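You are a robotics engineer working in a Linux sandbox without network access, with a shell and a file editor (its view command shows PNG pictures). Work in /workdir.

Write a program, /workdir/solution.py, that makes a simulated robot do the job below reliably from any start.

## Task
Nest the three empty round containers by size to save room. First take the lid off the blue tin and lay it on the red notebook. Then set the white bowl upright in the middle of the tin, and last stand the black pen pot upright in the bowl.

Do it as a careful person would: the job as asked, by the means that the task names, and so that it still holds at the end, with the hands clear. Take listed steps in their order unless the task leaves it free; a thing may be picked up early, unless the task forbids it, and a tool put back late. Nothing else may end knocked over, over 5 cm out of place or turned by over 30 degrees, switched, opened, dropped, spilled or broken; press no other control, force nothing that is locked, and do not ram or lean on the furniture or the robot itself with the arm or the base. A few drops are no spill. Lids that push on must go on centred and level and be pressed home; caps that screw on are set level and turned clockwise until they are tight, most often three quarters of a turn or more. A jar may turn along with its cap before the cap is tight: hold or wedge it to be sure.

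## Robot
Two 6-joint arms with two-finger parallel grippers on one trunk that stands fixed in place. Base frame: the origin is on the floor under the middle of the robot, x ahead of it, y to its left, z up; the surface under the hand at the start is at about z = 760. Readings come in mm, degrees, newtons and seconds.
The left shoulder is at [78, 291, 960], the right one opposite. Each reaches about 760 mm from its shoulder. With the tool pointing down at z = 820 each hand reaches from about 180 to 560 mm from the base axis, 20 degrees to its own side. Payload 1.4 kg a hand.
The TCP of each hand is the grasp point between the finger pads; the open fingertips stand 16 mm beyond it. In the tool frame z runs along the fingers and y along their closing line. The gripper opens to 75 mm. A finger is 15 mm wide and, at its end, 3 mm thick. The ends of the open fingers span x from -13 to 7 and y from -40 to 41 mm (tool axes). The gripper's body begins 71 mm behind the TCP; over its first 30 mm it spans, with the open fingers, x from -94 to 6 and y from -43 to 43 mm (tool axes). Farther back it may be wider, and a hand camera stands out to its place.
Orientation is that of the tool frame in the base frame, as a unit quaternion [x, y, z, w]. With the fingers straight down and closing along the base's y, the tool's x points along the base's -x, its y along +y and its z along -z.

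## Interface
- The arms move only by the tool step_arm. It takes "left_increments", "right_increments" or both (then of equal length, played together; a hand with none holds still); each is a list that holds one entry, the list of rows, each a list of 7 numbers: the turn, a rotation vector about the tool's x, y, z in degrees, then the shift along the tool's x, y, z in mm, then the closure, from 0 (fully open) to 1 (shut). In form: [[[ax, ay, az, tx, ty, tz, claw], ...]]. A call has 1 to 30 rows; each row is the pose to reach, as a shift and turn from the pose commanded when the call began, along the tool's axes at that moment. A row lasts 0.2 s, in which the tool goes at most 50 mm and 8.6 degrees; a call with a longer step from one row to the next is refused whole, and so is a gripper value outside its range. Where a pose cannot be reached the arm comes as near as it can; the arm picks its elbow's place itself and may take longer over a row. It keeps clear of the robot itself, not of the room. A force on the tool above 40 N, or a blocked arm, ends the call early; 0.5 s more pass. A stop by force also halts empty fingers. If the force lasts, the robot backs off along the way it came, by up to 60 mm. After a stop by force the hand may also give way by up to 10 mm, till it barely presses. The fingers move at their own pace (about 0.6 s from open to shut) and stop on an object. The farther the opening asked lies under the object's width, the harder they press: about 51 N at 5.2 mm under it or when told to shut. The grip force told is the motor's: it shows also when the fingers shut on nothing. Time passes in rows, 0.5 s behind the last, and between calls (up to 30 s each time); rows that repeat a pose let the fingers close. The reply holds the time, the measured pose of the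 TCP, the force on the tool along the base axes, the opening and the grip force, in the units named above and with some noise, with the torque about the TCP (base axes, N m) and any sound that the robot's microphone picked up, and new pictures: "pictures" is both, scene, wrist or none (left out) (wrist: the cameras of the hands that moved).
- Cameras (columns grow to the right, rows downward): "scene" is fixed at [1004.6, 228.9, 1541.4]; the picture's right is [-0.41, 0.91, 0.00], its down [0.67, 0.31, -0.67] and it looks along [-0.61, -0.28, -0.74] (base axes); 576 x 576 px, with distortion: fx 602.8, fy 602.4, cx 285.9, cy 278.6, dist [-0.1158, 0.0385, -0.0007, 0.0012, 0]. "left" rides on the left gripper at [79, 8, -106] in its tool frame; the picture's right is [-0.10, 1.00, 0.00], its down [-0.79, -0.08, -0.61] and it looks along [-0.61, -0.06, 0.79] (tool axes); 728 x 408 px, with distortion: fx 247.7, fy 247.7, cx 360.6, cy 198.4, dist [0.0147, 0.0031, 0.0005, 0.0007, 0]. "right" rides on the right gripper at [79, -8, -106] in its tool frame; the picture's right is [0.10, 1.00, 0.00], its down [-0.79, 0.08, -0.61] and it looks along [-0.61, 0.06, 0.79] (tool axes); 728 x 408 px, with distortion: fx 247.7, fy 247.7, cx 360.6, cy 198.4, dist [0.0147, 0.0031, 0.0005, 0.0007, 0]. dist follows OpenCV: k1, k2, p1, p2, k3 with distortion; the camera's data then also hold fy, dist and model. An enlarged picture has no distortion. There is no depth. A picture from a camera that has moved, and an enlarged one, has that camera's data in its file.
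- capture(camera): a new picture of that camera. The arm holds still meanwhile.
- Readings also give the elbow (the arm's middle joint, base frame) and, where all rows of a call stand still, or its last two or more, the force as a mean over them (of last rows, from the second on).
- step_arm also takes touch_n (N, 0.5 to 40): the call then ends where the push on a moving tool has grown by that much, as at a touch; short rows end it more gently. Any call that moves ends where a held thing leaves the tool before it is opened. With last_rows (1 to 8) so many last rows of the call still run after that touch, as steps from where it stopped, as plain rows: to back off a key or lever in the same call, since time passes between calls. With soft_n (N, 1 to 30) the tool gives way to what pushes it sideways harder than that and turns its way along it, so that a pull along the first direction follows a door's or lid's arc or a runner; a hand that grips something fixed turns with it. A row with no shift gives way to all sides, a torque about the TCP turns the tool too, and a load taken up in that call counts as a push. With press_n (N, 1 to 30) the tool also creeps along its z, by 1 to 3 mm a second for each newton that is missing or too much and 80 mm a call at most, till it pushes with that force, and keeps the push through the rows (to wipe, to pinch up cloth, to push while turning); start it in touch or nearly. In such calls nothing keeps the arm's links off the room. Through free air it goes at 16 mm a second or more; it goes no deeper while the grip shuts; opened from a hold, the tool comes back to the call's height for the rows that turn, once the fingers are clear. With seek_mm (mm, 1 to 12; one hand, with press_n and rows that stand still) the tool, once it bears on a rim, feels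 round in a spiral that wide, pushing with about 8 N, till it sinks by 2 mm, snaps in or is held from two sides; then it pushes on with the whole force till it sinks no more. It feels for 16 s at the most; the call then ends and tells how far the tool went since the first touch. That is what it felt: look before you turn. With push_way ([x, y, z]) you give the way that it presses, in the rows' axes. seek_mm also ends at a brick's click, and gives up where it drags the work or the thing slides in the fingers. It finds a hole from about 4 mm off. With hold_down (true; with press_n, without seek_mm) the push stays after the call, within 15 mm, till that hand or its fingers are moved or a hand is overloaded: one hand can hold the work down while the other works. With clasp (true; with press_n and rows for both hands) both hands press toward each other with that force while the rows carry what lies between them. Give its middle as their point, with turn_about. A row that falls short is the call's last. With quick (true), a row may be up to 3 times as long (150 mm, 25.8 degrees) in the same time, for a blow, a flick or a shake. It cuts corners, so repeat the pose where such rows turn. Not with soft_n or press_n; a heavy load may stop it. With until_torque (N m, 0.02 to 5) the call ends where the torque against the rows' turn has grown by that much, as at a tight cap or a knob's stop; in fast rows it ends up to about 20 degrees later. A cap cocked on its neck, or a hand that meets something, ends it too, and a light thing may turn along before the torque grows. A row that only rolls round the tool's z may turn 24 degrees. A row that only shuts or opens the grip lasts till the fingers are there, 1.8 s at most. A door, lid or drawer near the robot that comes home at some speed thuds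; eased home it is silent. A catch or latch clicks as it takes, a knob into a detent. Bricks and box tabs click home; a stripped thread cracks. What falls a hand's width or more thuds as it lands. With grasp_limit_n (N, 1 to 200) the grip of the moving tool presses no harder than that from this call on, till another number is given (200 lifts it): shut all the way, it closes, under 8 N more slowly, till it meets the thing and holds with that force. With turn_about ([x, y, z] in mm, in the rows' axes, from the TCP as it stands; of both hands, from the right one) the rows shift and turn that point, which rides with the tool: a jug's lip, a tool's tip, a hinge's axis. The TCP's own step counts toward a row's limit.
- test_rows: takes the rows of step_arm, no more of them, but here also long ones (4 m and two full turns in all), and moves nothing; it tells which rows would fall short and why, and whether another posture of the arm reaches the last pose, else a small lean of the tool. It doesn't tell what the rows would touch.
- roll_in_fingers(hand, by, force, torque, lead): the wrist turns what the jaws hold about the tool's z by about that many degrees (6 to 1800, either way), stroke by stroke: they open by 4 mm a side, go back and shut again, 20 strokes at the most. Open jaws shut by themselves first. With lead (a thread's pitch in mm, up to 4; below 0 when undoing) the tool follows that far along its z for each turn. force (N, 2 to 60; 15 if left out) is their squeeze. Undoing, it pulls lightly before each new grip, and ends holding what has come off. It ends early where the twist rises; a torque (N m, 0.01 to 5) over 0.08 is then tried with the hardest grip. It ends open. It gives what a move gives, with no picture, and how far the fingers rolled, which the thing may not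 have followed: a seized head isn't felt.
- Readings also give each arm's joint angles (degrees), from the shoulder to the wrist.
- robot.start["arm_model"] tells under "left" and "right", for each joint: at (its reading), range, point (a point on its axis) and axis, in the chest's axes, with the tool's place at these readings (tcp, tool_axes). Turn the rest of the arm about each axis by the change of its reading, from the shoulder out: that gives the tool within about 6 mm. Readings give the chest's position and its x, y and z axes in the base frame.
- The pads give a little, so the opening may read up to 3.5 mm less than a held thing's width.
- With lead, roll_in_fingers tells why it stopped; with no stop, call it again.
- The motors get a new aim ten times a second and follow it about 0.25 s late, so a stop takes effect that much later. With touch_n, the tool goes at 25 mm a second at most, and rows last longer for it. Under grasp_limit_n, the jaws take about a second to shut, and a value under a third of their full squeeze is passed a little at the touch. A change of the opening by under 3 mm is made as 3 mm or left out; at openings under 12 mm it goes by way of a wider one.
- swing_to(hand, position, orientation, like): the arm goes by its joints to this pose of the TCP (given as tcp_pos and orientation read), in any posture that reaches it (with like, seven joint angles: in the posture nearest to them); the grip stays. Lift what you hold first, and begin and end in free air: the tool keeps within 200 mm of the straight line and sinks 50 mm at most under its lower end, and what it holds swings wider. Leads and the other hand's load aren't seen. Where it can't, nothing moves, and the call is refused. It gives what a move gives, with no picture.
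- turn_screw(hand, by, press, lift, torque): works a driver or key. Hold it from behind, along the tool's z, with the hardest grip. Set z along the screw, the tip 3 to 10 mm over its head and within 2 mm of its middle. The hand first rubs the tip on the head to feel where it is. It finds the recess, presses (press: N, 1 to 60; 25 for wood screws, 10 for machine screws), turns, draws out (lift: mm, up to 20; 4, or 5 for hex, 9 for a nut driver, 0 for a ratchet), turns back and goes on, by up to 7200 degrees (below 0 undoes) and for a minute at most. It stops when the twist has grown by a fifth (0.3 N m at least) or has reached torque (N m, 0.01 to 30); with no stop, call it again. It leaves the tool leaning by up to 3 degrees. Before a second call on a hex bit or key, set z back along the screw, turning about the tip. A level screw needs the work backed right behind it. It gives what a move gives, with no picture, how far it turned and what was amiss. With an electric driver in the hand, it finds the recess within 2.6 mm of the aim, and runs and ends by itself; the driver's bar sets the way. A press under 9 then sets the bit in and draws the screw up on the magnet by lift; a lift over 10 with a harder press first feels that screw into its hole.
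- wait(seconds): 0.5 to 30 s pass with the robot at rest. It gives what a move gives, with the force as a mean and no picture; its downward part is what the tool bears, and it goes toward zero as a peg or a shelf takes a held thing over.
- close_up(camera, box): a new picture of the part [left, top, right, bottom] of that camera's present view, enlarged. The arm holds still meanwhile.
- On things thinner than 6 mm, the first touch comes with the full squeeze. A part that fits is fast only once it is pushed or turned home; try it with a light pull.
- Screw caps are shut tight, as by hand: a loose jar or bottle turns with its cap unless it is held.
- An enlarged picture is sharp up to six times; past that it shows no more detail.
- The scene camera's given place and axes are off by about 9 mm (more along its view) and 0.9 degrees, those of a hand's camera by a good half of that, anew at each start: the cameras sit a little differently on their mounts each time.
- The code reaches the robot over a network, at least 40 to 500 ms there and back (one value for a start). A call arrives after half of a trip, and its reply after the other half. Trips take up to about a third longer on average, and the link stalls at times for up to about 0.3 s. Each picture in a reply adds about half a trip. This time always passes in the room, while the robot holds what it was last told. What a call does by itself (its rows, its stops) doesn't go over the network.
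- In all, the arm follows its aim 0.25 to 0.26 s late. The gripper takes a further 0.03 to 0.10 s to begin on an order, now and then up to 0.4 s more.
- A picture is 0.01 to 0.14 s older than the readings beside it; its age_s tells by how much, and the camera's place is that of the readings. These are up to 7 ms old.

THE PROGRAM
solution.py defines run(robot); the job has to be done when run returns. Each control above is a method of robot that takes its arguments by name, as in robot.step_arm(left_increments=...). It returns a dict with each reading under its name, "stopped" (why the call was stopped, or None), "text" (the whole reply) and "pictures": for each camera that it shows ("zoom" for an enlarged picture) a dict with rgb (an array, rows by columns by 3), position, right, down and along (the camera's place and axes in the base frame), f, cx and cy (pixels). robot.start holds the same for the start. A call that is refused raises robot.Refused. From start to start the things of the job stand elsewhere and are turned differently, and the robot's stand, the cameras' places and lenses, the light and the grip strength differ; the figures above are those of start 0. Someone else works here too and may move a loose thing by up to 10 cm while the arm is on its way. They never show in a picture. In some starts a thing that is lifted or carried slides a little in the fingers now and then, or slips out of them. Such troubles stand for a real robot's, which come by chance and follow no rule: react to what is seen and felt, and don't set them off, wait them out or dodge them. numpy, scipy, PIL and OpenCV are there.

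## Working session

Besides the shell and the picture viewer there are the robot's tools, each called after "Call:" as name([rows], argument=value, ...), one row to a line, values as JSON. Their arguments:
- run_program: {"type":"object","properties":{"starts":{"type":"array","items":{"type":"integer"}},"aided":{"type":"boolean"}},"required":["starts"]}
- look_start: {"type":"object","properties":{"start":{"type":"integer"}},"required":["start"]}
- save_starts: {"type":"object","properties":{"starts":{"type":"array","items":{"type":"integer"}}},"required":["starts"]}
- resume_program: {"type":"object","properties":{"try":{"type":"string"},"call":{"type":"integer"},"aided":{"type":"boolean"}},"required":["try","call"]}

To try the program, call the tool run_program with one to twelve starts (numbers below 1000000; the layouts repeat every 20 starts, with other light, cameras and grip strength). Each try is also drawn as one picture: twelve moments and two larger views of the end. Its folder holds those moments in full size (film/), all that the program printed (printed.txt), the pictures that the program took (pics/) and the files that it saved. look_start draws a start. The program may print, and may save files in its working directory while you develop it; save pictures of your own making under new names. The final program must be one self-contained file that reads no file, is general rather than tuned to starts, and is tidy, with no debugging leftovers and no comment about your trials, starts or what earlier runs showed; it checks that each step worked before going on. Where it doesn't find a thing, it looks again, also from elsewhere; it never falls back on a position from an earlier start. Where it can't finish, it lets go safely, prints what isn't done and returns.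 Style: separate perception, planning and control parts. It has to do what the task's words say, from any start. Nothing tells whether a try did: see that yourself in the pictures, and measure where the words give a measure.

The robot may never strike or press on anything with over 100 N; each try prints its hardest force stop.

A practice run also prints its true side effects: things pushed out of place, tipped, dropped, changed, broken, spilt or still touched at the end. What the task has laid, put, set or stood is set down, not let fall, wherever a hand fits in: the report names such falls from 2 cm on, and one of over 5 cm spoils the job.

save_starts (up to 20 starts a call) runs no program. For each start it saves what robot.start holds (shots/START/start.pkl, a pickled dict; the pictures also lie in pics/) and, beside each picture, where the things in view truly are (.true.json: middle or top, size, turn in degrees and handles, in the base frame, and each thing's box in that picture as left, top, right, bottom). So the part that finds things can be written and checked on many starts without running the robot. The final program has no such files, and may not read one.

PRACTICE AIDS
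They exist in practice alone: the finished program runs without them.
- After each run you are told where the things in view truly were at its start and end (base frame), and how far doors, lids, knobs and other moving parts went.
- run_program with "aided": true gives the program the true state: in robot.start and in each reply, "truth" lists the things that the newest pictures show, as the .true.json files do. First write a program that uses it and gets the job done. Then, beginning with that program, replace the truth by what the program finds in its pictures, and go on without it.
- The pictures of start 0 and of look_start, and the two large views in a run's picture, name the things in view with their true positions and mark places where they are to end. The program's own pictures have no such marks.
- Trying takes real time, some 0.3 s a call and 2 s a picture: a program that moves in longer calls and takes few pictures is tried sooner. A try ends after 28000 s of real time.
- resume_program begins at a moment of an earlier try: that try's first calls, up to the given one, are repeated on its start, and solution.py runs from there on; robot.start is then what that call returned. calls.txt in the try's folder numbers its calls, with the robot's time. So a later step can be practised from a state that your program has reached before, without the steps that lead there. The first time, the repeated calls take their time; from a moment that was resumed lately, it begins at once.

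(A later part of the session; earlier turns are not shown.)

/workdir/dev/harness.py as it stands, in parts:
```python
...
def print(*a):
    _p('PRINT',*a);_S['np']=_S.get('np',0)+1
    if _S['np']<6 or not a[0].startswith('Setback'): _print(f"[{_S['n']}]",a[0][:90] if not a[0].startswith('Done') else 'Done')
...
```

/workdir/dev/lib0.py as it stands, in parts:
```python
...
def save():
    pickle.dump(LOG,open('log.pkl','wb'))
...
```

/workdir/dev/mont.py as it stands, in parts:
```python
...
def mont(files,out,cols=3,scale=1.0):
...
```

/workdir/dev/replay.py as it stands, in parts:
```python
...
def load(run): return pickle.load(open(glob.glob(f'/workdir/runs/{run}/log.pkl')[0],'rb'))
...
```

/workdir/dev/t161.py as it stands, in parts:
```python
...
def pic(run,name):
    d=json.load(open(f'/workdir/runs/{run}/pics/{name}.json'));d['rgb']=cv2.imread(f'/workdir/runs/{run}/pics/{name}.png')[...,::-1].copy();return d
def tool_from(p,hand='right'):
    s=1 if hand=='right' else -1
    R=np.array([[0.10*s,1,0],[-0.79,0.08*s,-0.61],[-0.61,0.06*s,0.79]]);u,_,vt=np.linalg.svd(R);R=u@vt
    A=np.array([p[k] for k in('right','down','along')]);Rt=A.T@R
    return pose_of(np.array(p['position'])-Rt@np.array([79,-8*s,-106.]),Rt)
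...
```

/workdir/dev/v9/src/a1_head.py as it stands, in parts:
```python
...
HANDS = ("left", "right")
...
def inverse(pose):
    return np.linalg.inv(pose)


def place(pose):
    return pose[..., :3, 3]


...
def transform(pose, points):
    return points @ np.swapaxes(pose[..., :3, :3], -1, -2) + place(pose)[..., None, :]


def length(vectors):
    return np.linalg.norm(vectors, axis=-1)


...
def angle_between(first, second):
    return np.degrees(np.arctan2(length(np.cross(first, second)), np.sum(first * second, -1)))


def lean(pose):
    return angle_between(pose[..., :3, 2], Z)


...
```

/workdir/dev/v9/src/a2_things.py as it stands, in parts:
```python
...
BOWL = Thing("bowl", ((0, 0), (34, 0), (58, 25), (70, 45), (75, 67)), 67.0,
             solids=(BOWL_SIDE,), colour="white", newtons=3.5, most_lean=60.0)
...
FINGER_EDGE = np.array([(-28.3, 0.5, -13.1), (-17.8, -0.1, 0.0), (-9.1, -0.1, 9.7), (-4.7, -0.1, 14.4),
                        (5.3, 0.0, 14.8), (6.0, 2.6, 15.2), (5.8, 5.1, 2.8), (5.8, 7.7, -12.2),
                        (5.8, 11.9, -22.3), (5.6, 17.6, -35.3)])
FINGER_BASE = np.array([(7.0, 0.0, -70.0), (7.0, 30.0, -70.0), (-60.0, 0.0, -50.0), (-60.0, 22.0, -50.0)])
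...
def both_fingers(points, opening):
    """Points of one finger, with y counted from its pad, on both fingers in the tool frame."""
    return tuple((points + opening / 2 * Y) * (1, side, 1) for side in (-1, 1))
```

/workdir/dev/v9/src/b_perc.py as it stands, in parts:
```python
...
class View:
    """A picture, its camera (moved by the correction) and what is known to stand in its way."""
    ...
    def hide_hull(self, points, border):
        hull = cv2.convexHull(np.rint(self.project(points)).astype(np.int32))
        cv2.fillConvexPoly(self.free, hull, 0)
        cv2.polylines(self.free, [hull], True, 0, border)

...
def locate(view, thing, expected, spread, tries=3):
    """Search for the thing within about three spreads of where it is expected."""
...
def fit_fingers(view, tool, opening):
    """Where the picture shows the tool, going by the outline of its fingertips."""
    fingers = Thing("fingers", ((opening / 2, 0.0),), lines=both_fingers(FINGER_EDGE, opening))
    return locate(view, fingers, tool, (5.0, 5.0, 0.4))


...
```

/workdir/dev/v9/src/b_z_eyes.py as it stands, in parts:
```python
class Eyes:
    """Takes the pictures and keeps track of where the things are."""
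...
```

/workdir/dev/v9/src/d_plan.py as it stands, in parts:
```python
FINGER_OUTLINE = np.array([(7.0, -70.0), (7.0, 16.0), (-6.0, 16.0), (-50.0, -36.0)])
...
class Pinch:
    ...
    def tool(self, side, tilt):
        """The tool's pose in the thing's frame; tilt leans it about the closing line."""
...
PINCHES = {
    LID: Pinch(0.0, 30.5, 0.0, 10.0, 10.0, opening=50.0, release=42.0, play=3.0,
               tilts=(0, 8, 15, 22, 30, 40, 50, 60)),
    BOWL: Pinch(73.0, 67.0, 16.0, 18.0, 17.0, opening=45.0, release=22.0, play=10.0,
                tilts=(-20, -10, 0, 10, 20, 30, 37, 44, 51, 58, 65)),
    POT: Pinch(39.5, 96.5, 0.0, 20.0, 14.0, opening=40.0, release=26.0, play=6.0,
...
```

Call:
run_program(starts=[161,170,171,172,173,174,175,176,177,178,179])

```text
start 161: the program ran to its end; ended at 243 s after 127 calls; force stops 0; side effects: none; picture: runs/035_start161/film.png
truly, at the start (base frame, mm): notions tin middle [513.0, -90.0, 785.0], turned -90.0 degrees; notebook middle [364.0, -330.0, 766.0], turned -32.0 degrees; button bowl middle [423.0, 229.0, 794.0], turned 8.0 degrees; pen pot middle [700.0, 4.0, 809.0], turned -5.0 degrees; button bowl top [423.0, 229.0, 768.0], turned 8.0 degrees; lid middle [513.0, -90.0, 813.0], turned -90.0 degrees
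truly, at the end (base frame, mm): notions tin middle [513.0, -91.0, 785.0], turned -90.0 degrees; notebook middle [364.0, -330.0, 766.0], turned -32.0 degrees; button bowl middle [511.0, -92.0, 801.0], turned -28.0 degrees; pen pot middle [511.0, -92.0, 830.0], turned -22.0 degrees; lid middle [369.0, -327.0, 790.0], turned -112.0 degrees
Done: the lid lies on the notebook, the bowl stands in the tin and the pen pot in the bowl.

start 170: the program ran to its end; ended at 247 s after 156 calls; force stops 0; side effects: none; picture: runs/035_start170/film.png
truly, at the start (base frame, mm): notions tin middle [405.0, -108.0, 785.0], turned -135.0 degrees; notebook middle [262.0, -398.0, 767.0], turned 33.0 degrees; button bowl middle [549.0, 185.0, 794.0], turned 10.0 degrees; pen pot middle [640.0, -122.0, 809.0], turned 170.0 degrees; button bowl top [549.0, 185.0, 768.0], turned 10.0 degrees; lid middle [405.0, -108.0, 813.0], turned -135.0 degrees; clear ruler middle [251.0, -667.0, 762.0], turned 121.0 degrees; pattern paper middle [323.0, -717.0, 760.0], its own corners [[155.0, -439.0, 762.0], [128.0, -973.0, 761.0], [487.0, -994.0, 768.0], [511.0, -460.0, 764.0]], 100% lying open
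truly, at the end (base frame, mm): notions tin middle [405.0, -108.0, 785.0], turned -135.0 degrees; notebook middle [262.0, -398.0, 766.0], turned 33.0 degrees; button bowl middle [403.0, -108.0, 801.0], turned -31.0 degrees; pen pot middle [403.0, -108.0, 830.0], turned -179.0 degrees; button bowl top [403.0, -108.0, 775.0], turned -31.0 degrees; lid middle [268.0, -392.0, 790.0], turned 150.0 degrees; clear ruler middle [251.0, -667.0, 762.0], turned 121.0 degrees; pattern paper middle [323.0, -717.0, 760.0], its own corners [[155.0, -439.0, 762.0], [128.0, -973.0, 761.0], [487.0, -994.0, 768.0], [511.0, -460.0, 764.0]], 100% lying open
Setback: the bowl is not where it was.
Done: the lid lies on the notebook, the bowl stands in the tin and the pen pot in the bowl.

start 171: the program ran to its end; ended at 230 s after 120 calls; force stops 0; side effects: none; picture: runs/035_start171/film.png
truly, at the start (base frame, mm): notions tin middle [440.0, -73.0, 785.0], turned -135.0 degrees; notebook middle [351.0, -252.0, 766.0], turned -131.0 degrees; button bowl middle [571.0, 210.0, 794.0], turned -127.0 degrees; pen pot middle [697.0, -190.0, 809.0], turned 28.0 degrees; button bowl top [571.0, 210.0, 768.0], turned -127.0 degrees; clear ruler middle [286.0, -632.0, 762.0], turned 121.0 degrees; lid middle [440.0, -73.0, 813.0], turned -135.0 degrees; pattern paper middle [358.0, -681.0, 760.0], its own corners [[191.0, -404.0, 762.0], [164.0, -938.0, 761.0], [522.0, -959.0, 768.0], [546.0, -425.0, 764.0]], 100% lying open
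truly, at the end (base frame, mm): notions tin middle [440.0, -73.0, 785.0], turned -135.0 degrees; notebook middle [351.0, -252.0, 766.0], turned -131.0 degrees; button bowl middle [439.0, -75.0, 801.0], turned -158.0 degrees; pen pot middle [439.0, -75.0, 830.0], turned 48.0 degrees; button bowl top [439.0, -75.0, 775.0], turned -158.0 degrees; lid middle [351.0, -255.0, 790.0], turned -142.0 degrees; clear ruler middle [286.0, -632.0, 762.0], turned 121.0 degrees; pattern paper middle [358.0, -681.0, 760.0], its own corners [[191.0, -404.0, 762.0], [164.0, -938.0, 761.0], [522.0, -959.0, 768.0], [546.0, -425.0, 764.0]], 100% lying open
Done: the lid lies on the notebook, the bowl stands in the tin and the pen pot in the bowl.

start 172: the program ran to its end; ended at 235 s after 123 calls; force stops 0; side effects: none; picture: runs/035_start172/film.png
truly, at the start (base frame, mm): notions tin middle [440.0, -73.0, 785.0], turned -135.0 degrees; notebook middle [295.0, -292.0, 766.0], turned 86.0 degrees; button bowl middle [609.0, 15.0, 794.0], turned 53.0 degrees; pen pot middle [726.0, -187.0, 809.0], turned 76.0 degrees; button bowl top [609.0, 15.0, 768.0], turned 53.0 degrees; lid middle [440.0, -73.0, 813.0], turned -135.0 degrees
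truly, at the end (base frame, mm): notions tin middle [440.0, -73.0, 785.0], turned -135.0 degrees; notebook middle [295.0, -292.0, 766.0], turned 86.0 degrees; button bowl middle [440.0, -73.0, 801.0], turned 21.0 degrees; pen pot middle [440.0, -73.0, 830.0], turned 89.0 degrees; button bowl top [440.0, -73.0, 775.0], turned 21.0 degrees; lid middle [298.0, -288.0, 790.0], turned 165.0 degrees; clear ruler middle [286.0, -632.0, 762.0], turned 121.0 degrees; pattern paper middle [358.0, -681.0, 760.0], its own corners [[191.0, -404.0, 762.0], [164.0, -938.0, 761.0], [522.0, -958.0, 768.0], [546.0, -424.0, 764.0]], 100% lying open
Done: the lid lies on the notebook, the bowl stands in the tin and the pen pot in the bowl.

start 173: the program ran to its end; ended at 227 s after 143 calls; force stops 0; side effects: none; picture: runs/035_start173/film.png
truly, at the start (base frame, mm): notions tin middle [476.0, -108.0, 785.0], turned -135.0 degrees; notebook middle [362.0, -324.0, 767.0], turned 16.0 degrees; button bowl middle [680.0, 22.0, 794.0], turned -107.0 degrees; pen pot middle [624.0, -188.0, 809.0], turned -96.0 degrees; button bowl top [680.0, 22.0, 768.0], turned -107.0 degrees; lid middle [476.0, -108.0, 813.0], turned -135.0 degrees
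truly, at the end (base frame, mm): notions tin middle [476.0, -108.0, 785.0], turned -135.0 degrees; notebook middle [362.0, -324.0, 766.0], turned 16.0 degrees; button bowl middle [475.0, -109.0, 801.0], turned -140.0 degrees; pen pot middle [475.0, -109.0, 830.0], turned -83.0 degrees; button bowl top [475.0, -109.0, 775.0], turned -140.0 degrees; lid middle [366.0, -329.0, 790.0], turned -150.0 degrees; clear ruler middle [322.0, -667.0, 762.0], turned 121.0 degrees; pattern paper middle [393.0, -717.0, 760.0], its own corners [[226.0, -439.0, 762.0], [199.0, -973.0, 761.0], [557.0, -994.0, 768.0], [582.0, -460.0, 764.0]], 100% lying open
Setback: the bowl is not where it was.
Done: the lid lies on the notebook, the bowl stands in the tin and the pen pot in the bowl.

start 174: the program ran to its end; ended at 236 s after 149 calls; force stops 0; side effects: none; picture: runs/035_start174/film.png
truly, at the start (base frame, mm): notions tin middle [440.0, -73.0, 785.0], turned -135.0 degrees; notebook middle [364.0, -311.0, 767.0], turned -135.0 degrees; button bowl middle [518.0, 214.0, 794.0], turned 97.0 degrees; pen pot middle [615.0, -225.0, 809.0], turned -166.0 degrees; button bowl top [518.0, 214.0, 768.0], turned 97.0 degrees; clear ruler middle [286.0, -632.0, 762.0], turned 121.0 degrees; lid middle [440.0, -73.0, 813.0], turned -135.0 degrees; pattern paper middle [358.0, -681.0, 760.0], its own corners [[191.0, -404.0, 762.0], [164.0, -938.0, 761.0], [522.0, -958.0, 768.0], [546.0, -424.0, 764.0]], 100% lying open
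truly, at the end (base frame, mm): notions tin middle [440.0, -73.0, 785.0], turned -135.0 degrees; notebook middle [364.0, -311.0, 766.0], turned -135.0 degrees; button bowl middle [439.0, -73.0, 801.0], turned 61.0 degrees; pen pot middle [439.0, -73.0, 830.0], turned -161.0 degrees; button bowl top [439.0, -73.0, 775.0], turned 61.0 degrees; lid middle [369.0, -317.0, 790.0], turned 173.0 degrees; clear ruler middle [286.0, -632.0, 762.0], turned 121.0 degrees; pattern paper middle [358.0, -681.0, 760.0], its own corners [[191.0, -404.0, 762.0], [164.0, -938.0, 761.0], [522.0, -958.0, 768.0], [546.0, -424.0, 764.0]], 100% lying open
Setback: the left arm stopped: stopped in row 11 (left hand): the held thing left the tool; the commanded pose is now the measured one.
Setback: the bowl is no longer in the hand.
Done: the lid lies on the notebook, the bowl stands in the tin and the pen pot in the bowl.

start 175: the program ran to its end; ended at 338 s after 167 calls; force stops 0; side effects: none; picture: runs/035_start175/film.png
truly, at the start (base frame, mm): notions tin middle [440.0, -73.0, 785.0], turned -135.0 degrees; notebook middle [313.0, -356.0, 767.0], turned -69.0 degrees; button bowl middle [516.0, 198.0, 794.0], turned 21.0 degrees; pen pot middle [649.0, -221.0, 809.0], turned 57.0 degrees; button bowl top [516.0, 198.0, 768.0], turned 21.0 degrees; lid middle [440.0, -73.0, 813.0], turned -135.0 degrees
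truly, at the end (base frame, mm): notions tin middle [440.0, -72.0, 785.0], turned -135.0 degrees; notebook middle [313.0, -356.0, 766.0], turned -69.0 degrees; button bowl middle [441.0, -73.0, 801.0], turned -1.0 degrees; pen pot middle [442.0, -73.0, 830.0], turned 84.0 degrees; button bowl top [441.0, -73.0, 775.0], turned -1.0 degrees; lid middle [320.0, -355.0, 790.0], turned 157.0 degrees; clear ruler middle [286.0, -632.0, 762.0], turned 121.0 degrees; pattern paper middle [358.0, -681.0, 760.0], its own corners [[191.0, -404.0, 762.0], [164.0, -938.0, 761.0], [522.0, -959.0, 768.0], [546.0, -425.0, 764.0]], 100% lying open
Setback: the left arm stopped: stopped in row 12 (left hand): the held thing left the tool; the commanded pose is now the measured one.
Setback: the bowl is no longer in the hand.
Setback: the bowl is not where it was.
Done: the lid lies on the notebook, the bowl stands in the tin and the pen pot in the bowl.

start 176: the program ran to its end; ended at 379 s after 207 calls; force stops 0; side effects: none; picture: runs/035_start176/film.png
truly, at the start (base frame, mm): notions tin middle [440.0, -143.0, 785.0], turned -135.0 degrees; notebook middle [278.0, -322.0, 766.0], turned -49.0 degrees; button bowl middle [691.0, 6.0, 794.0], turned -16.0 degrees; pen pot middle [573.0, -291.0, 809.0], turned -125.0 degrees; button bowl top [691.0, 6.0, 768.0], turned -16.0 degrees; lid middle [440.0, -143.0, 813.0], turned -135.0 degrees
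truly, at the end (base frame, mm): notions tin middle [440.0, -143.0, 785.0], turned -135.0 degrees; notebook middle [278.0, -322.0, 766.0], turned -49.0 degrees; button bowl middle [440.0, -144.0, 801.0], turned -28.0 degrees; pen pot middle [440.0, -144.0, 830.0], turned -31.0 degrees; button bowl top [440.0, -144.0, 775.0], turned -28.0 degrees; lid middle [284.0, -319.0, 790.0], turned 165.0 degrees; clear ruler middle [286.0, -702.0, 762.0], turned 121.0 degrees; pattern paper middle [358.0, -752.0, 760.0], its own corners [[191.0, -474.0, 762.0], [164.0, -1008.0, 761.0], [522.0, -1029.0, 768.0], [546.0, -495.0, 764.0]], 100% lying open
Setback: the left arm stopped: stopped in row 15 (left hand): the held thing left the tool; the commanded pose is now the measured one.
Setback: the bowl is no longer in the hand.
Setback: the bowl is not where it was.
Setback: the right arm stopped: stopped in row 6 (right hand): the held thing left the tool; the commanded pose is now the measured one.
Setback: the pen pot is no longer in the hand.
Done: the lid lies on the notebook, the bowl stands in the tin and the pen pot in the bowl.

start 177: the program ran to its end; ended at 232 s after 141 calls; force stops 0; side effects: none; picture: runs/035_start177/film.png
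truly, at the start (base frame, mm): notions tin middle [440.0, -73.0, 785.0], turned -135.0 degrees; notebook middle [365.0, -298.0, 767.0], turned 40.0 degrees; button bowl middle [704.0, 57.0, 794.0], turned 10.0 degrees; pen pot middle [626.0, -208.0, 809.0], turned -137.0 degrees; button bowl top [704.0, 57.0, 768.0], turned 10.0 degrees; lid middle [440.0, -73.0, 813.0], turned -135.0 degrees
truly, at the end (base frame, mm): notions tin middle [439.0, -73.0, 785.0], turned -135.0 degrees; notebook middle [365.0, -298.0, 766.0], turned 40.0 degrees; button bowl middle [437.0, -72.0, 801.0], turned 4.0 degrees; pen pot middle [437.0, -72.0, 830.0], turned -119.0 degrees; button bowl top [437.0, -72.0, 775.0], turned 4.0 degrees; lid middle [370.0, -296.0, 790.0], turned -157.0 degrees; clear ruler middle [286.0, -632.0, 762.0], turned 121.0 degrees; pattern paper middle [358.0, -681.0, 760.0], its own corners [[191.0, -404.0, 762.0], [164.0, -938.0, 761.0], [522.0, -958.0, 768.0], [546.0, -424.0, 764.0]], 100% lying open
Setback: the bowl is not where it was.
Done: the lid lies on the notebook, the bowl stands in the tin and the pen pot in the bowl.

start 178: the program ran to its end; ended at 342 s after 160 calls; force stops 0; side effects: none; picture: runs/035_start178/film.png
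truly, at the start (base frame, mm): notions tin middle [476.0, -108.0, 785.0], turned -135.0 degrees; notebook middle [297.0, -355.0, 766.0], turned 92.0 degrees; button bowl middle [670.0, 43.0, 794.0], turned -144.0 degrees; pen pot middle [769.0, -188.0, 809.0], turned -1.0 degrees; button bowl top [670.0, 43.0, 768.0], turned -144.0 degrees; lid middle [476.0, -108.0, 813.0], turned -135.0 degrees
truly, at the end (base frame, mm): notions tin middle [475.0, -108.0, 785.0], turned -135.0 degrees; notebook middle [297.0, -355.0, 766.0], turned 92.0 degrees; button bowl middle [477.0, -108.0, 801.0], turned -152.0 degrees; pen pot middle [477.0, -108.0, 830.0], turned 13.0 degrees; button bowl top [477.0, -108.0, 775.0], turned -152.0 degrees; lid middle [303.0, -348.0, 790.0], turned 157.0 degrees; clear ruler middle [322.0, -667.0, 762.0], turned 121.0 degrees; pattern paper middle [393.0, -717.0, 760.0], its own corners [[226.0, -439.0, 762.0], [199.0, -973.0, 761.0], [557.0, -994.0, 768.0], [582.0, -460.0, 764.0]], 100% lying open
Setback: the left arm stopped: stopped in row 20 (left hand): the held thing left the tool; the commanded pose is now the measured one.
Setback: the bowl is no longer in the hand.
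Done: the lid lies on the notebook, the bowl stands in the tin and the pen pot in the bowl.

start 179: the program ran to its end; ended at 219 s after 115 calls; force stops 0; side effects: none; picture: runs/035_start179/film.png
truly, at the start (base frame, mm): notions tin middle [413.0, 260.0, 785.0], turned -90.0 degrees; notebook middle [378.0, -85.0, 766.0], turned -36.0 degrees; button bowl middle [393.0, 489.0, 794.0], turned 50.0 degrees; pen pot middle [615.0, 468.0, 809.0], turned 67.0 degrees; button bowl top [393.0, 489.0, 768.0], turned 50.0 degrees; lid middle [413.0, 260.0, 813.0], turned -90.0 degrees; clear ruler middle [699.0, -244.0, 762.0], turned 166.0 degrees; marker cap middle [507.0, -611.0, 769.0], turned -55.0 degrees; pattern paper middle [785.0, -229.0, 760.0], its own corners [[470.0, -151.0, 762.0], [829.0, -547.0, 761.0], [1097.0, -309.0, 768.0], [736.0, 86.0, 764.0]], 100% lying open
truly, at the end (base frame, mm): notions tin middle [412.0, 260.0, 785.0], turned -90.0 degrees; notebook middle [378.0, -85.0, 766.0], turned -36.0 degrees; button bowl middle [413.0, 260.0, 801.0], turned 21.0 degrees; pen pot middle [413.0, 260.0, 830.0], turned 38.0 degrees; button bowl top [413.0, 260.0, 775.0], turned 21.0 degrees; marker cap middle [507.0, -611.0, 769.0], turned -55.0 degrees; lid middle [377.0, -89.0, 790.0], turned -105.0 degrees; pattern weight middle [485.0, -755.0, 777.0], turned -90.0 degrees
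Done: the lid lies on the notebook, the bowl stands in the tin and the pen pot in the bowl.
```

View /workdir/runs/035_start176/film.png

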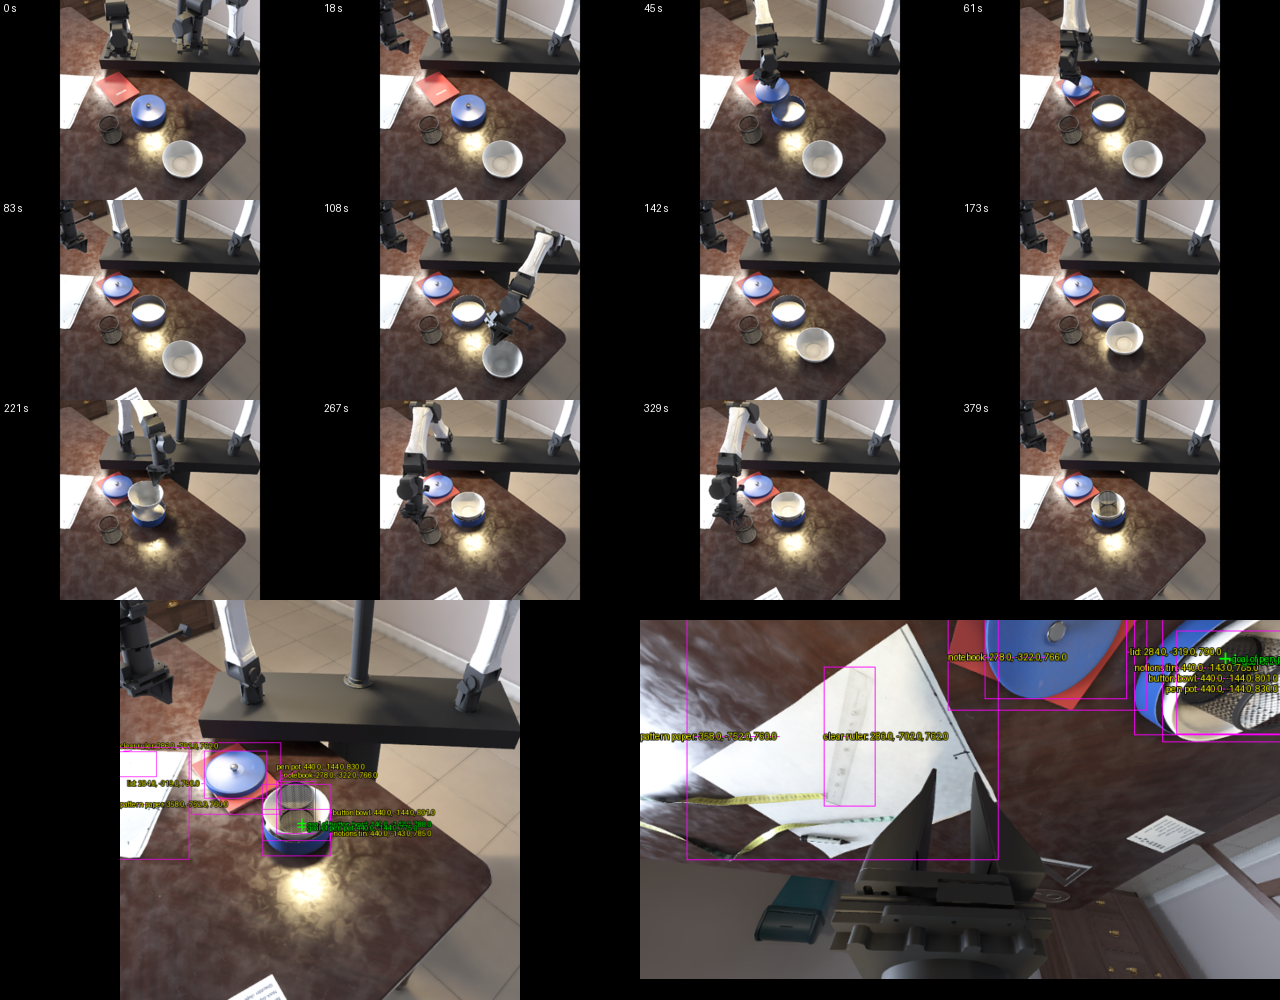

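```bash
cd /workdir; python3 - <<'E'
import glob
from PIL import Image,ImageDraw
M=Image.new('RGB',(5*310,2*310))
for i,s in enumerate(range(170,180)):
    fs=sorted(glob.glob(f'runs/035_start{s}/pics/*_scene.png'))
    import json,numpy as np
    im=Image.open(fs[-1]).convert('RGB');d=json.load(open(fs[-1][:-3]+'json'))
    tin={170:(340,-250),171:(400,-160),172:(370,-180),173:(420,-210),174:(400,-190),175:(380,-210),176:(360,-230),177:(400,-185),178:(390,-230),179:(395,90)}[s]
    p=np.array([*tin,800.])-d['position'];z=p@d['along'];u=d['cx']+d['f']*(p@d['right'])/z;v=d['cy']+d['f']*(p@d['down'])/z;h=290*d['f']/z
    M.paste(im.crop((int(u-h),int(v-h),int(u+h),int(v+h))).resize((310,310),Image.LANCZOS),(310*(i%5),310*(i//5)));ImageDraw.Draw(M).text((310*(i%5)+4,310*(i//5)+4),str(s),fill=(255,255,0))
M.save('/tmp/ends.png')
E
ls runs/035_start176/film; for s in 174 175 176 178; do echo $s; ls runs/035_start$s/pics | grep png | sed 's/.png//' | tr '\n' ' ' | cut -c1-1400; echo; done
```

```text
00_0s.png
01_18s.png
02_45s.png
03_61s.png
04_83s.png
05_108s.png
06_142s.png
07_173s.png
08_221s.png
09_267s.png
10_329s.png
11_379s.png
174
000_left 000_right 000_scene 003_scene 004_zoom 005_zoom 006_zoom 007_zoom 008_zoom 009_zoom 010_zoom 011_zoom 012_zoom 014_scene 017_right 019_right 022_right 028_right 029_zoom 033_right 034_zoom 035_scene 038_right 039_zoom 040_scene 042_right 043_zoom 044_scene 046_right 047_zoom 054_zoom 055_zoom 056_zoom 057_zoom 058_scene 060_left 063_left 065_left 069_left 070_zoom 077_zoom 078_zoom 079_zoom 080_zoom 081_scene 082_zoom 083_zoom 084_zoom 086_zoom 087_zoom 088_zoom 089_zoom 090_zoom 094_left 097_left 099_left 103_left 104_zoom 107_left 108_zoom 111_left 112_zoom 115_left 116_zoom 118_left 119_zoom 127_zoom 128_zoom 129_zoom 130_zoom 131_scene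 133_right 138_right 141_right 149_right 150_zoom 154_right 155_zoom 157_right 158_zoom 161_right 162_zoom 164_right 165_zoom 171_zoom 172_zoom 173_zoom 174_zoom 175_scene 

175
000_left 000_right 000_scene 005_scene 006_zoom 007_zoom 008_zoom 009_zoom 010_zoom 011_zoom 013_zoom 014_zoom 015_zoom 016_scene 019_right 021_right 024_right 029_right 030_zoom 035_right 036_zoom 037_scene 039_right 040_zoom 041_scene 043_right 044_zoom 045_scene 047_right 048_zoom 055_zoom 056_zoom 058_zoom 059_zoom 060_scene 064_left 066_left 069_left 073_left 074_zoom 082_zoom 083_zoom 084_zoom 085_zoom 086_scene 087_zoom 088_zoom 089_zoom 090_zoom 092_zoom 093_zoom 094_zoom 095_zoom 099_left 102_left 108_zoom 109_zoom 110_zoom 111_zoom 112_scene 113_zoom 114_zoom 115_zoom 116_zoom 117_zoom 118_zoom 120_zoom 121_zoom 125_left 127_left 129_left 133_left 134_zoom 136_left 137_zoom 140_left 141_zoom 143_left 144_zoom 147_left 148_zoom 155_zoom 156_zoom 157_zoom 158_zoom 159_scene 161_right 163_right 166_right 171_right 172_zoom 176_right 177_zoom 179_right 180_zoom 183_right 184_zoom 186_right 187_zoom 193_zoom 194_zoom 195_zoom 196_zoom 197_scene 

176
000_left 000_right 000_scene 004_scene 005_zoom 006_zoom 007_zoom 008_zoom 009_zoom 010_zoom 011_zoom 013_zoom 014_zoom 015_scene 018_right 020_right 023_right 028_right 029_zoom 033_right 035_zoom 036_scene 039_right 040_zoom 041_scene 043_right 044_zoom 045_scene 049_right 050_zoom 057_zoom 058_zoom 059_zoom 060_zoom 061_scene 065_left 068_left 072_left 079_left 080_zoom 088_zoom 089_zoom 090_zoom 091_zoom 092_scene 093_zoom 094_zoom 095_zoom 096_zoom 097_zoom 099_zoom 100_zoom 101_zoom 105_right 108_right 115_zoom 116_zoom 117_zoom 118_zoom 119_scene 120_zoom 121_zoom 122_zoom 123_zoom 124_zoom 125_zoom 126_zoom 127_zoom 131_right 133_right 136_right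 142_right 143_zoom 146_right 147_zoom 151_right 152_zoom 154_right 155_zoom 158_right 159_zoom 166_zoom 167_zoom 168_zoom 169_zoom 170_scene 172_right 174_right 176_right 180_right 181_zoom 186_zoom 187_zoom 189_zoom 190_zoom 191_scene 192_zoom 193_zoom 195_zoom 196_zoom 197_zoom 198_zoom 199_zoom 200_zoom 201_zoom 202_zoom 203_zoom 204_zoom 206_right 208_right 211_right 215_right 216_zoom 220_right 221_zoom 223_right 224_zoom 226_right 227_zoom 229_right 230_zoom 236_zoom 237_zoom 238_zoom 239_zoom 240_scene 

178
000_left 000_right 000_scene 005_scene 006_zoom 007_zoom 008_zoom 009_zoom 010_zoom 011_zoom 013_zoom 014_zoom 015_scene 018_right 020_right 023_right 027_right 028_zoom 033_right 034_zoom 035_scene 039_right 040_zoom 041_scene 043_right 044_zoom 045_scene 047_right 048_zoom 055_zoom 057_zoom 058_zoom 059_zoom 060_scene 064_left 067_left 070_left 077_left 078_zoom 086_zoom 087_zoom 088_zoom 089_zoom 090_scene 091_zoom 092_zoom 093_zoom 094_zoom 096_zoom 097_zoom 098_zoom 099_zoom 103_right 107_right 110_right 115_right 116_zoom 120_right 121_zoom 124_right 125_zoom 127_right 128_zoom 133_right 134_zoom 142_zoom 143_zoom 144_zoom 145_zoom 146_scene 149_right 154_right 156_right 161_right 162_zoom 167_right 168_zoom 174_right 175_zoom 177_right 178_zoom 180_right 181_zoom 188_zoom 189_zoom 190_zoom 191_zoom 193_scene 
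```

View /tmp/ends.png

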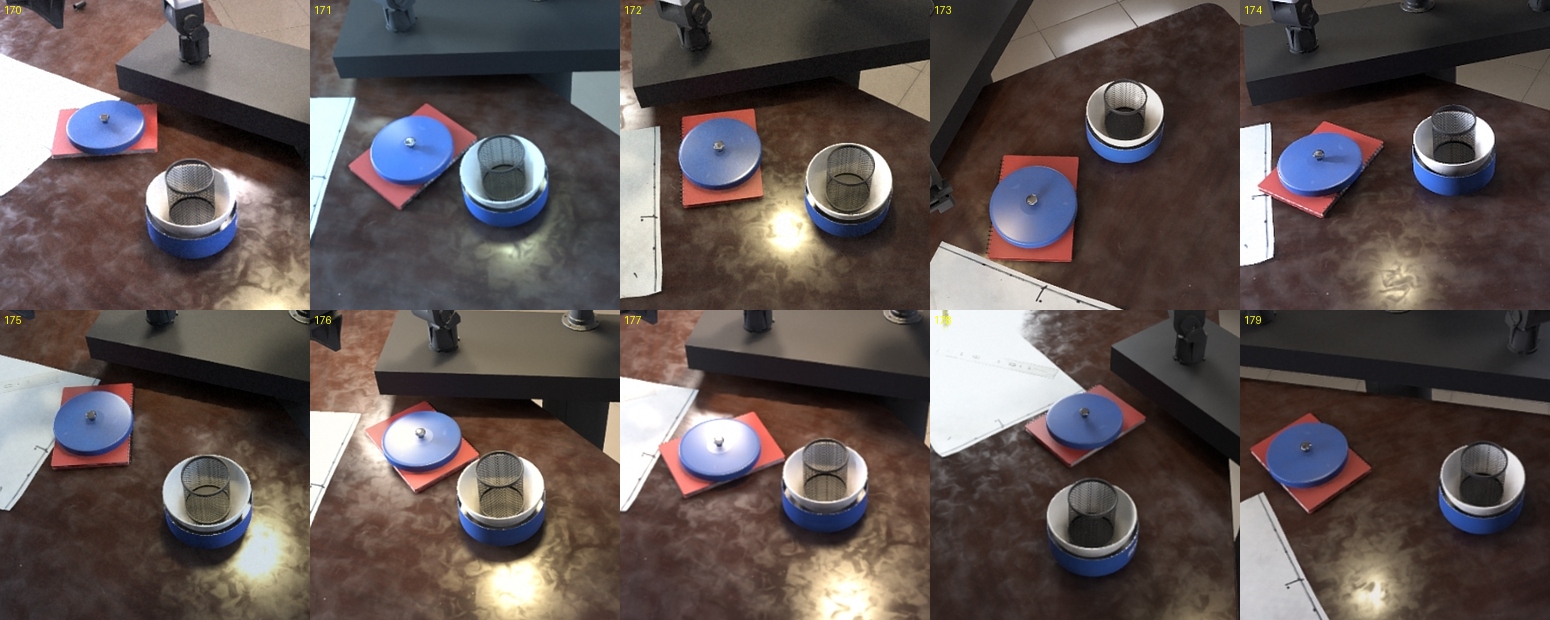

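```bash
cd /workdir/dev; cat > t_slip.py <<'E'
from t161 import *
from PIL import Image,ImageDraw
rows=[];ims=[]
for d in sorted(glob.glob('/workdir/runs/02[56]_start*')+glob.glob('/workdir/runs/03[15]_start*')):
    run=os.path.basename(d);s=int(run.split('start')[1]);slip='bowl is no longer' in open(d+'/printed.txt').read()
    if run=='031_start161': continue
    names=sorted(f[:-4] for f in os.listdir(d+'/pics') if f.endswith('.png'))
    lifts=[i for i in range(3,len(names)-1) if all(names[j].split('_')[1] in HANDS for j in range(i-3,i+1)) and names[i+1].endswith('zoom') and not names[i-3].startswith('000')]
    i=lifts[1];h=names[i].split('_')[1];p=pic(run,names[i]);tool=tool_from(p,h);v=View(p)
    for part in (*both_fingers(np.vstack([FINGER_EDGE,FINGER_BASE]),4.),Eyes.PALM): v.hide_hull(transform(tool,part),7)
    best=None
    for side in(-1,1):
        for tilt in (-10,10,30,44,58):
            g=tool@inverse(PINCHES[BOWL].tool(side,tilt))
            if lean(g)<20:
                sg=locate(v,BOWL,g,(5,5,6))
                if best is None or sg.merit>best.merit: best=sg
    if best is None: print(run,'?');continue
    t=inverse(best.pose)@tool
    rows.append((s,slip,h=='left',67-place(t)[2],length(place(t)[:2]),lean(best.pose),angle_between(tool[:3,2],-Z),best.support))
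    if s in(174,175,176,178,170,171,172,177):
        im=Image.fromarray(p['rgb']).resize((380,213));ImageDraw.Draw(im).text((4,4),f'{s} {h} '+('slipped' if slip else 'held'),fill=(255,255,0));ims.append((not slip,im))
r=np.array(rows,float);print('start slip left depth radius lean tilt support');print(r[r[:,1]==1]);print('held',int((r[:,1]==0).sum()),'left share',r[r[:,1]==0,2].mean());print(np.percentile(r[r[:,1]==0,3:],[0,10,50,90,100],axis=0))
mont([im for _,im in sorted(ims,key=lambda x:x[0])],'/tmp/slip.png',4)
E
python3 t_slip.py
```

```text
start slip left depth radius lean tilt support
[[164.    1.    1.   -5.4  72.6   6.5  33.1   0.9]
 [174.    1.    1.   -6.3  69.7   1.   20.6   1. ]
 [175.    1.    1.   -3.7  71.1   3.2  19.3   1. ]
 [176.    1.    1.   -3.8  72.    2.3  46.2   0.8]
 [178.    1.    1.  -11.8  75.1   6.3  30.3   0.8]]
held 35 left share 0.9428571428571428
[[-8.1 65.5  0.4 13.2  0.8]
 [-2.7 67.5  1.5 16.4  0.8]
 [ 0.7 72.2  2.6 20.4  1. ]
 [ 6.1 76.1  3.7 46.4  1. ]
 [ 9.6 77.4  3.9 51.9  1. ]]
```

View /tmp/slip.png

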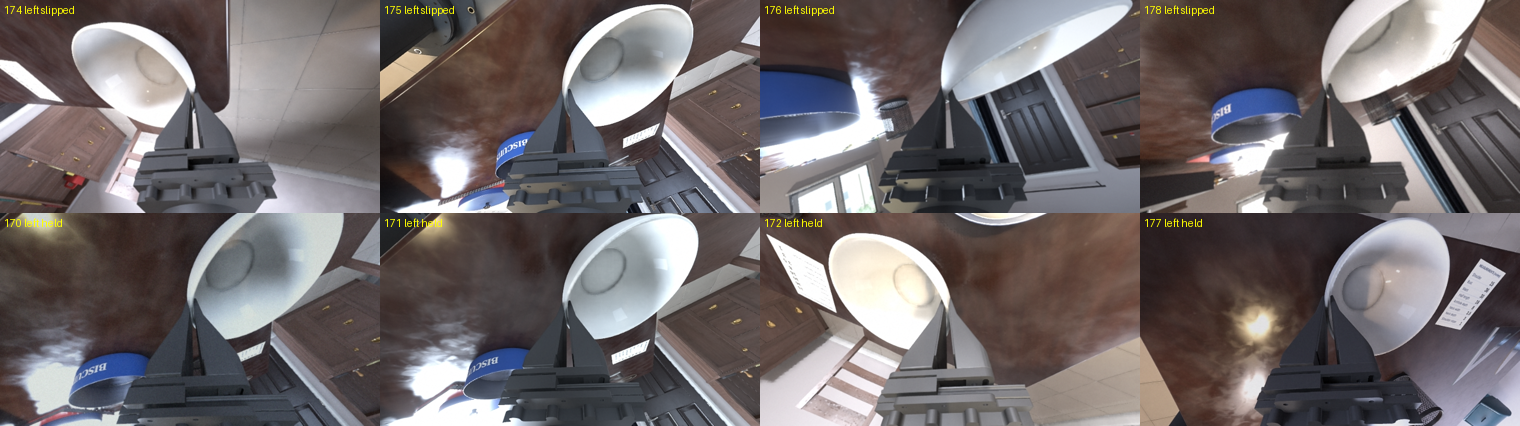

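```bash
cd /workdir/dev; cat > t_slip2.py <<'E'
from t161 import *
rows=[]
def tipdepth(tool,pose):
    t=inverse(pose)@tool;steps=np.linspace(0,1,50)[:,None,None]
    e=(FINGER_OUTLINE[:-1]+steps*np.diff(FINGER_OUTLINE,axis=0)).reshape(-1,2)
    return 67-transform(t,np.insert(e,1,0.,axis=1))[:,2].min()
for d in sorted(glob.glob('/workdir/runs/02[56]_start*')+glob.glob('/workdir/runs/03[15]_start*')):
    run=os.path.basename(d);s=int(run.split('start')[1]);slip='bowl is no longer' in open(d+'/printed.txt').read()
    if run=='031_start161': continue
    names=sorted(f[:-4] for f in os.listdir(d+'/pics') if f.endswith('.png'))
    lifts=[i for i in range(3,len(names)-1) if all(names[j].split('_')[1] in HANDS for j in range(i-3,i+1)) and names[i+1].endswith('zoom') and not names[i-3].startswith('000')]
    for k,i in enumerate(lifts[1:3 if slip else 2]):
        h=names[i].split('_')[1];p0=pic(run,'000_'+h);t0=tool_from(p0,h);f=fit_fingers(View(p0),t0,75.);mount=inverse(t0)@f.pose
        out=[]
        later=[j for j in range(i+2,min(i+3,len(names))) if names[j].endswith(h)]
        for j,w in [(i-1,45.),(i,4.)]+[(j,4.) for j in later]:
            p=pic(run,names[j]);tool=tool_from(p,h)@mount;v=View(p)
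            for part in (*both_fingers(np.vstack([FINGER_EDGE,FINGER_BASE]),w),Eyes.PALM): v.hide_hull(transform(tool,part),7)
            best=None
            for side in(-1,1):
                for tilt in (-10,10,20,30,44,58):
                    g=tool@inverse(PINCHES[BOWL].tool(side,tilt))
                    if lean(g)<16:
                        sg=locate(v,BOWL,g,(5,5,6))
                        if best is None or sg.merit>best.merit: best=sg
            out.append(np.nan if best is None else tipdepth(tool,best.pose))
        rows.append((s,slip and k==0,k,f.support,*(out+[np.nan])[:3]))
r=np.array(rows,float);np.set_printoptions(precision=1);print('start slip retry fingers | tip depth before closing, after lift, after carry');print(r[np.argsort(r[:,5])])
E
python3 t_slip2.py
```

```text
start slip retry fingers | tip depth before closing, after lift, after carry
[[164.    1.    0.    1.   14.4   5.7   nan]
 [178.    1.    0.    1.   16.7  10.6   nan]
 [164.    0.    1.    1.   34.5  10.9  17.1]
 [154.    0.    0.    1.   16.2  11.    8.2]
 [142.    0.    0.    1.   15.2  14.4  13.8]
 [172.    0.    0.    1.   15.7  15.1  14.7]
 [167.    0.    0.    1.   14.6  15.3  15.5]
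 [174.    0.    1.    1.   15.9  15.7   8.8]
 [166.    0.    0.    1.   16.2  15.8  15.5]
 [165.    0.    0.    1.   16.5  16.2  15.8]
 [146.    0.    0.    0.9  16.3  16.2  16.1]
 [175.    0.    1.    1.   16.3  16.2  15.7]
 [153.    0.    0.    1.   14.9  16.4  16. ]
 [174.    1.    0.    1.   16.6  16.7   nan]
 [160.    0.    0.    1.   17.2  16.7  16. ]
 [140.    0.    0.    1.   16.   16.9  16.4]
 [179.    0.    0.    1.   17.2  16.9  16.6]
 [159.    0.    0.    1.   17.4  17.   16.4]
 [171.    0.    0.    1.   16.9  17.   17. ]
 [151.    0.    0.    1.   16.8  17.1  16.7]
 [161.    0.    0.    1.   18.1  17.1  17.9]
 [152.    0.    0.    1.   16.   17.2  17.2]
 [155.    0.    0.    1.   17.6  17.2  16.9]
 [168.    0.    0.    1.   19.4  17.3  17.8]
 [158.    0.    0.    1.   19.2  17.3  17.4]
 [170.    0.    0.    1.   16.8  17.4  18. ]
 [162.    0.    0.    1.   18.4  17.4  17. ]
 [163.    0.    0.    1.   16.4  17.6  17.2]
 [175.    1.    0.    1.   16.8  17.6   nan]
 [173.    0.    0.    0.9  18.1  17.6  17.8]
 [177.    0.    0.    1.   16.8  17.7  18. ]
 [147.    0.    0.    0.9  16.8  17.7  18.1]
 [169.    0.    0.    1.   17.8  17.8  16.8]
 [143.    0.    0.    1.   16.9  17.8  17.5]
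 [176.    1.    0.    1.   14.6  17.8   nan]
 [148.    0.    0.    1.   18.2  17.9  17.8]
 [145.    0.    0.    1.   16.1  17.9  18.2]
 [144.    0.    0.    1.   18.9  18.1  18. ]
 [156.    0.    0.    1.   19.9  18.2  18.4]
 [178.    0.    1.    1.   17.4  18.3  18.5]
 [150.    0.    0.    1.   17.1  18.4  18.2]
 [176.    0.    1.    1.   15.6  18.5  18.7]
 [149.    0.    0.    1.   17.4  19.   18.7]
 [141.    0.    0.    1.   18.7  19.3  18.6]
 [157.    0.    0.    1.   17.   20.3  18.5]]
```

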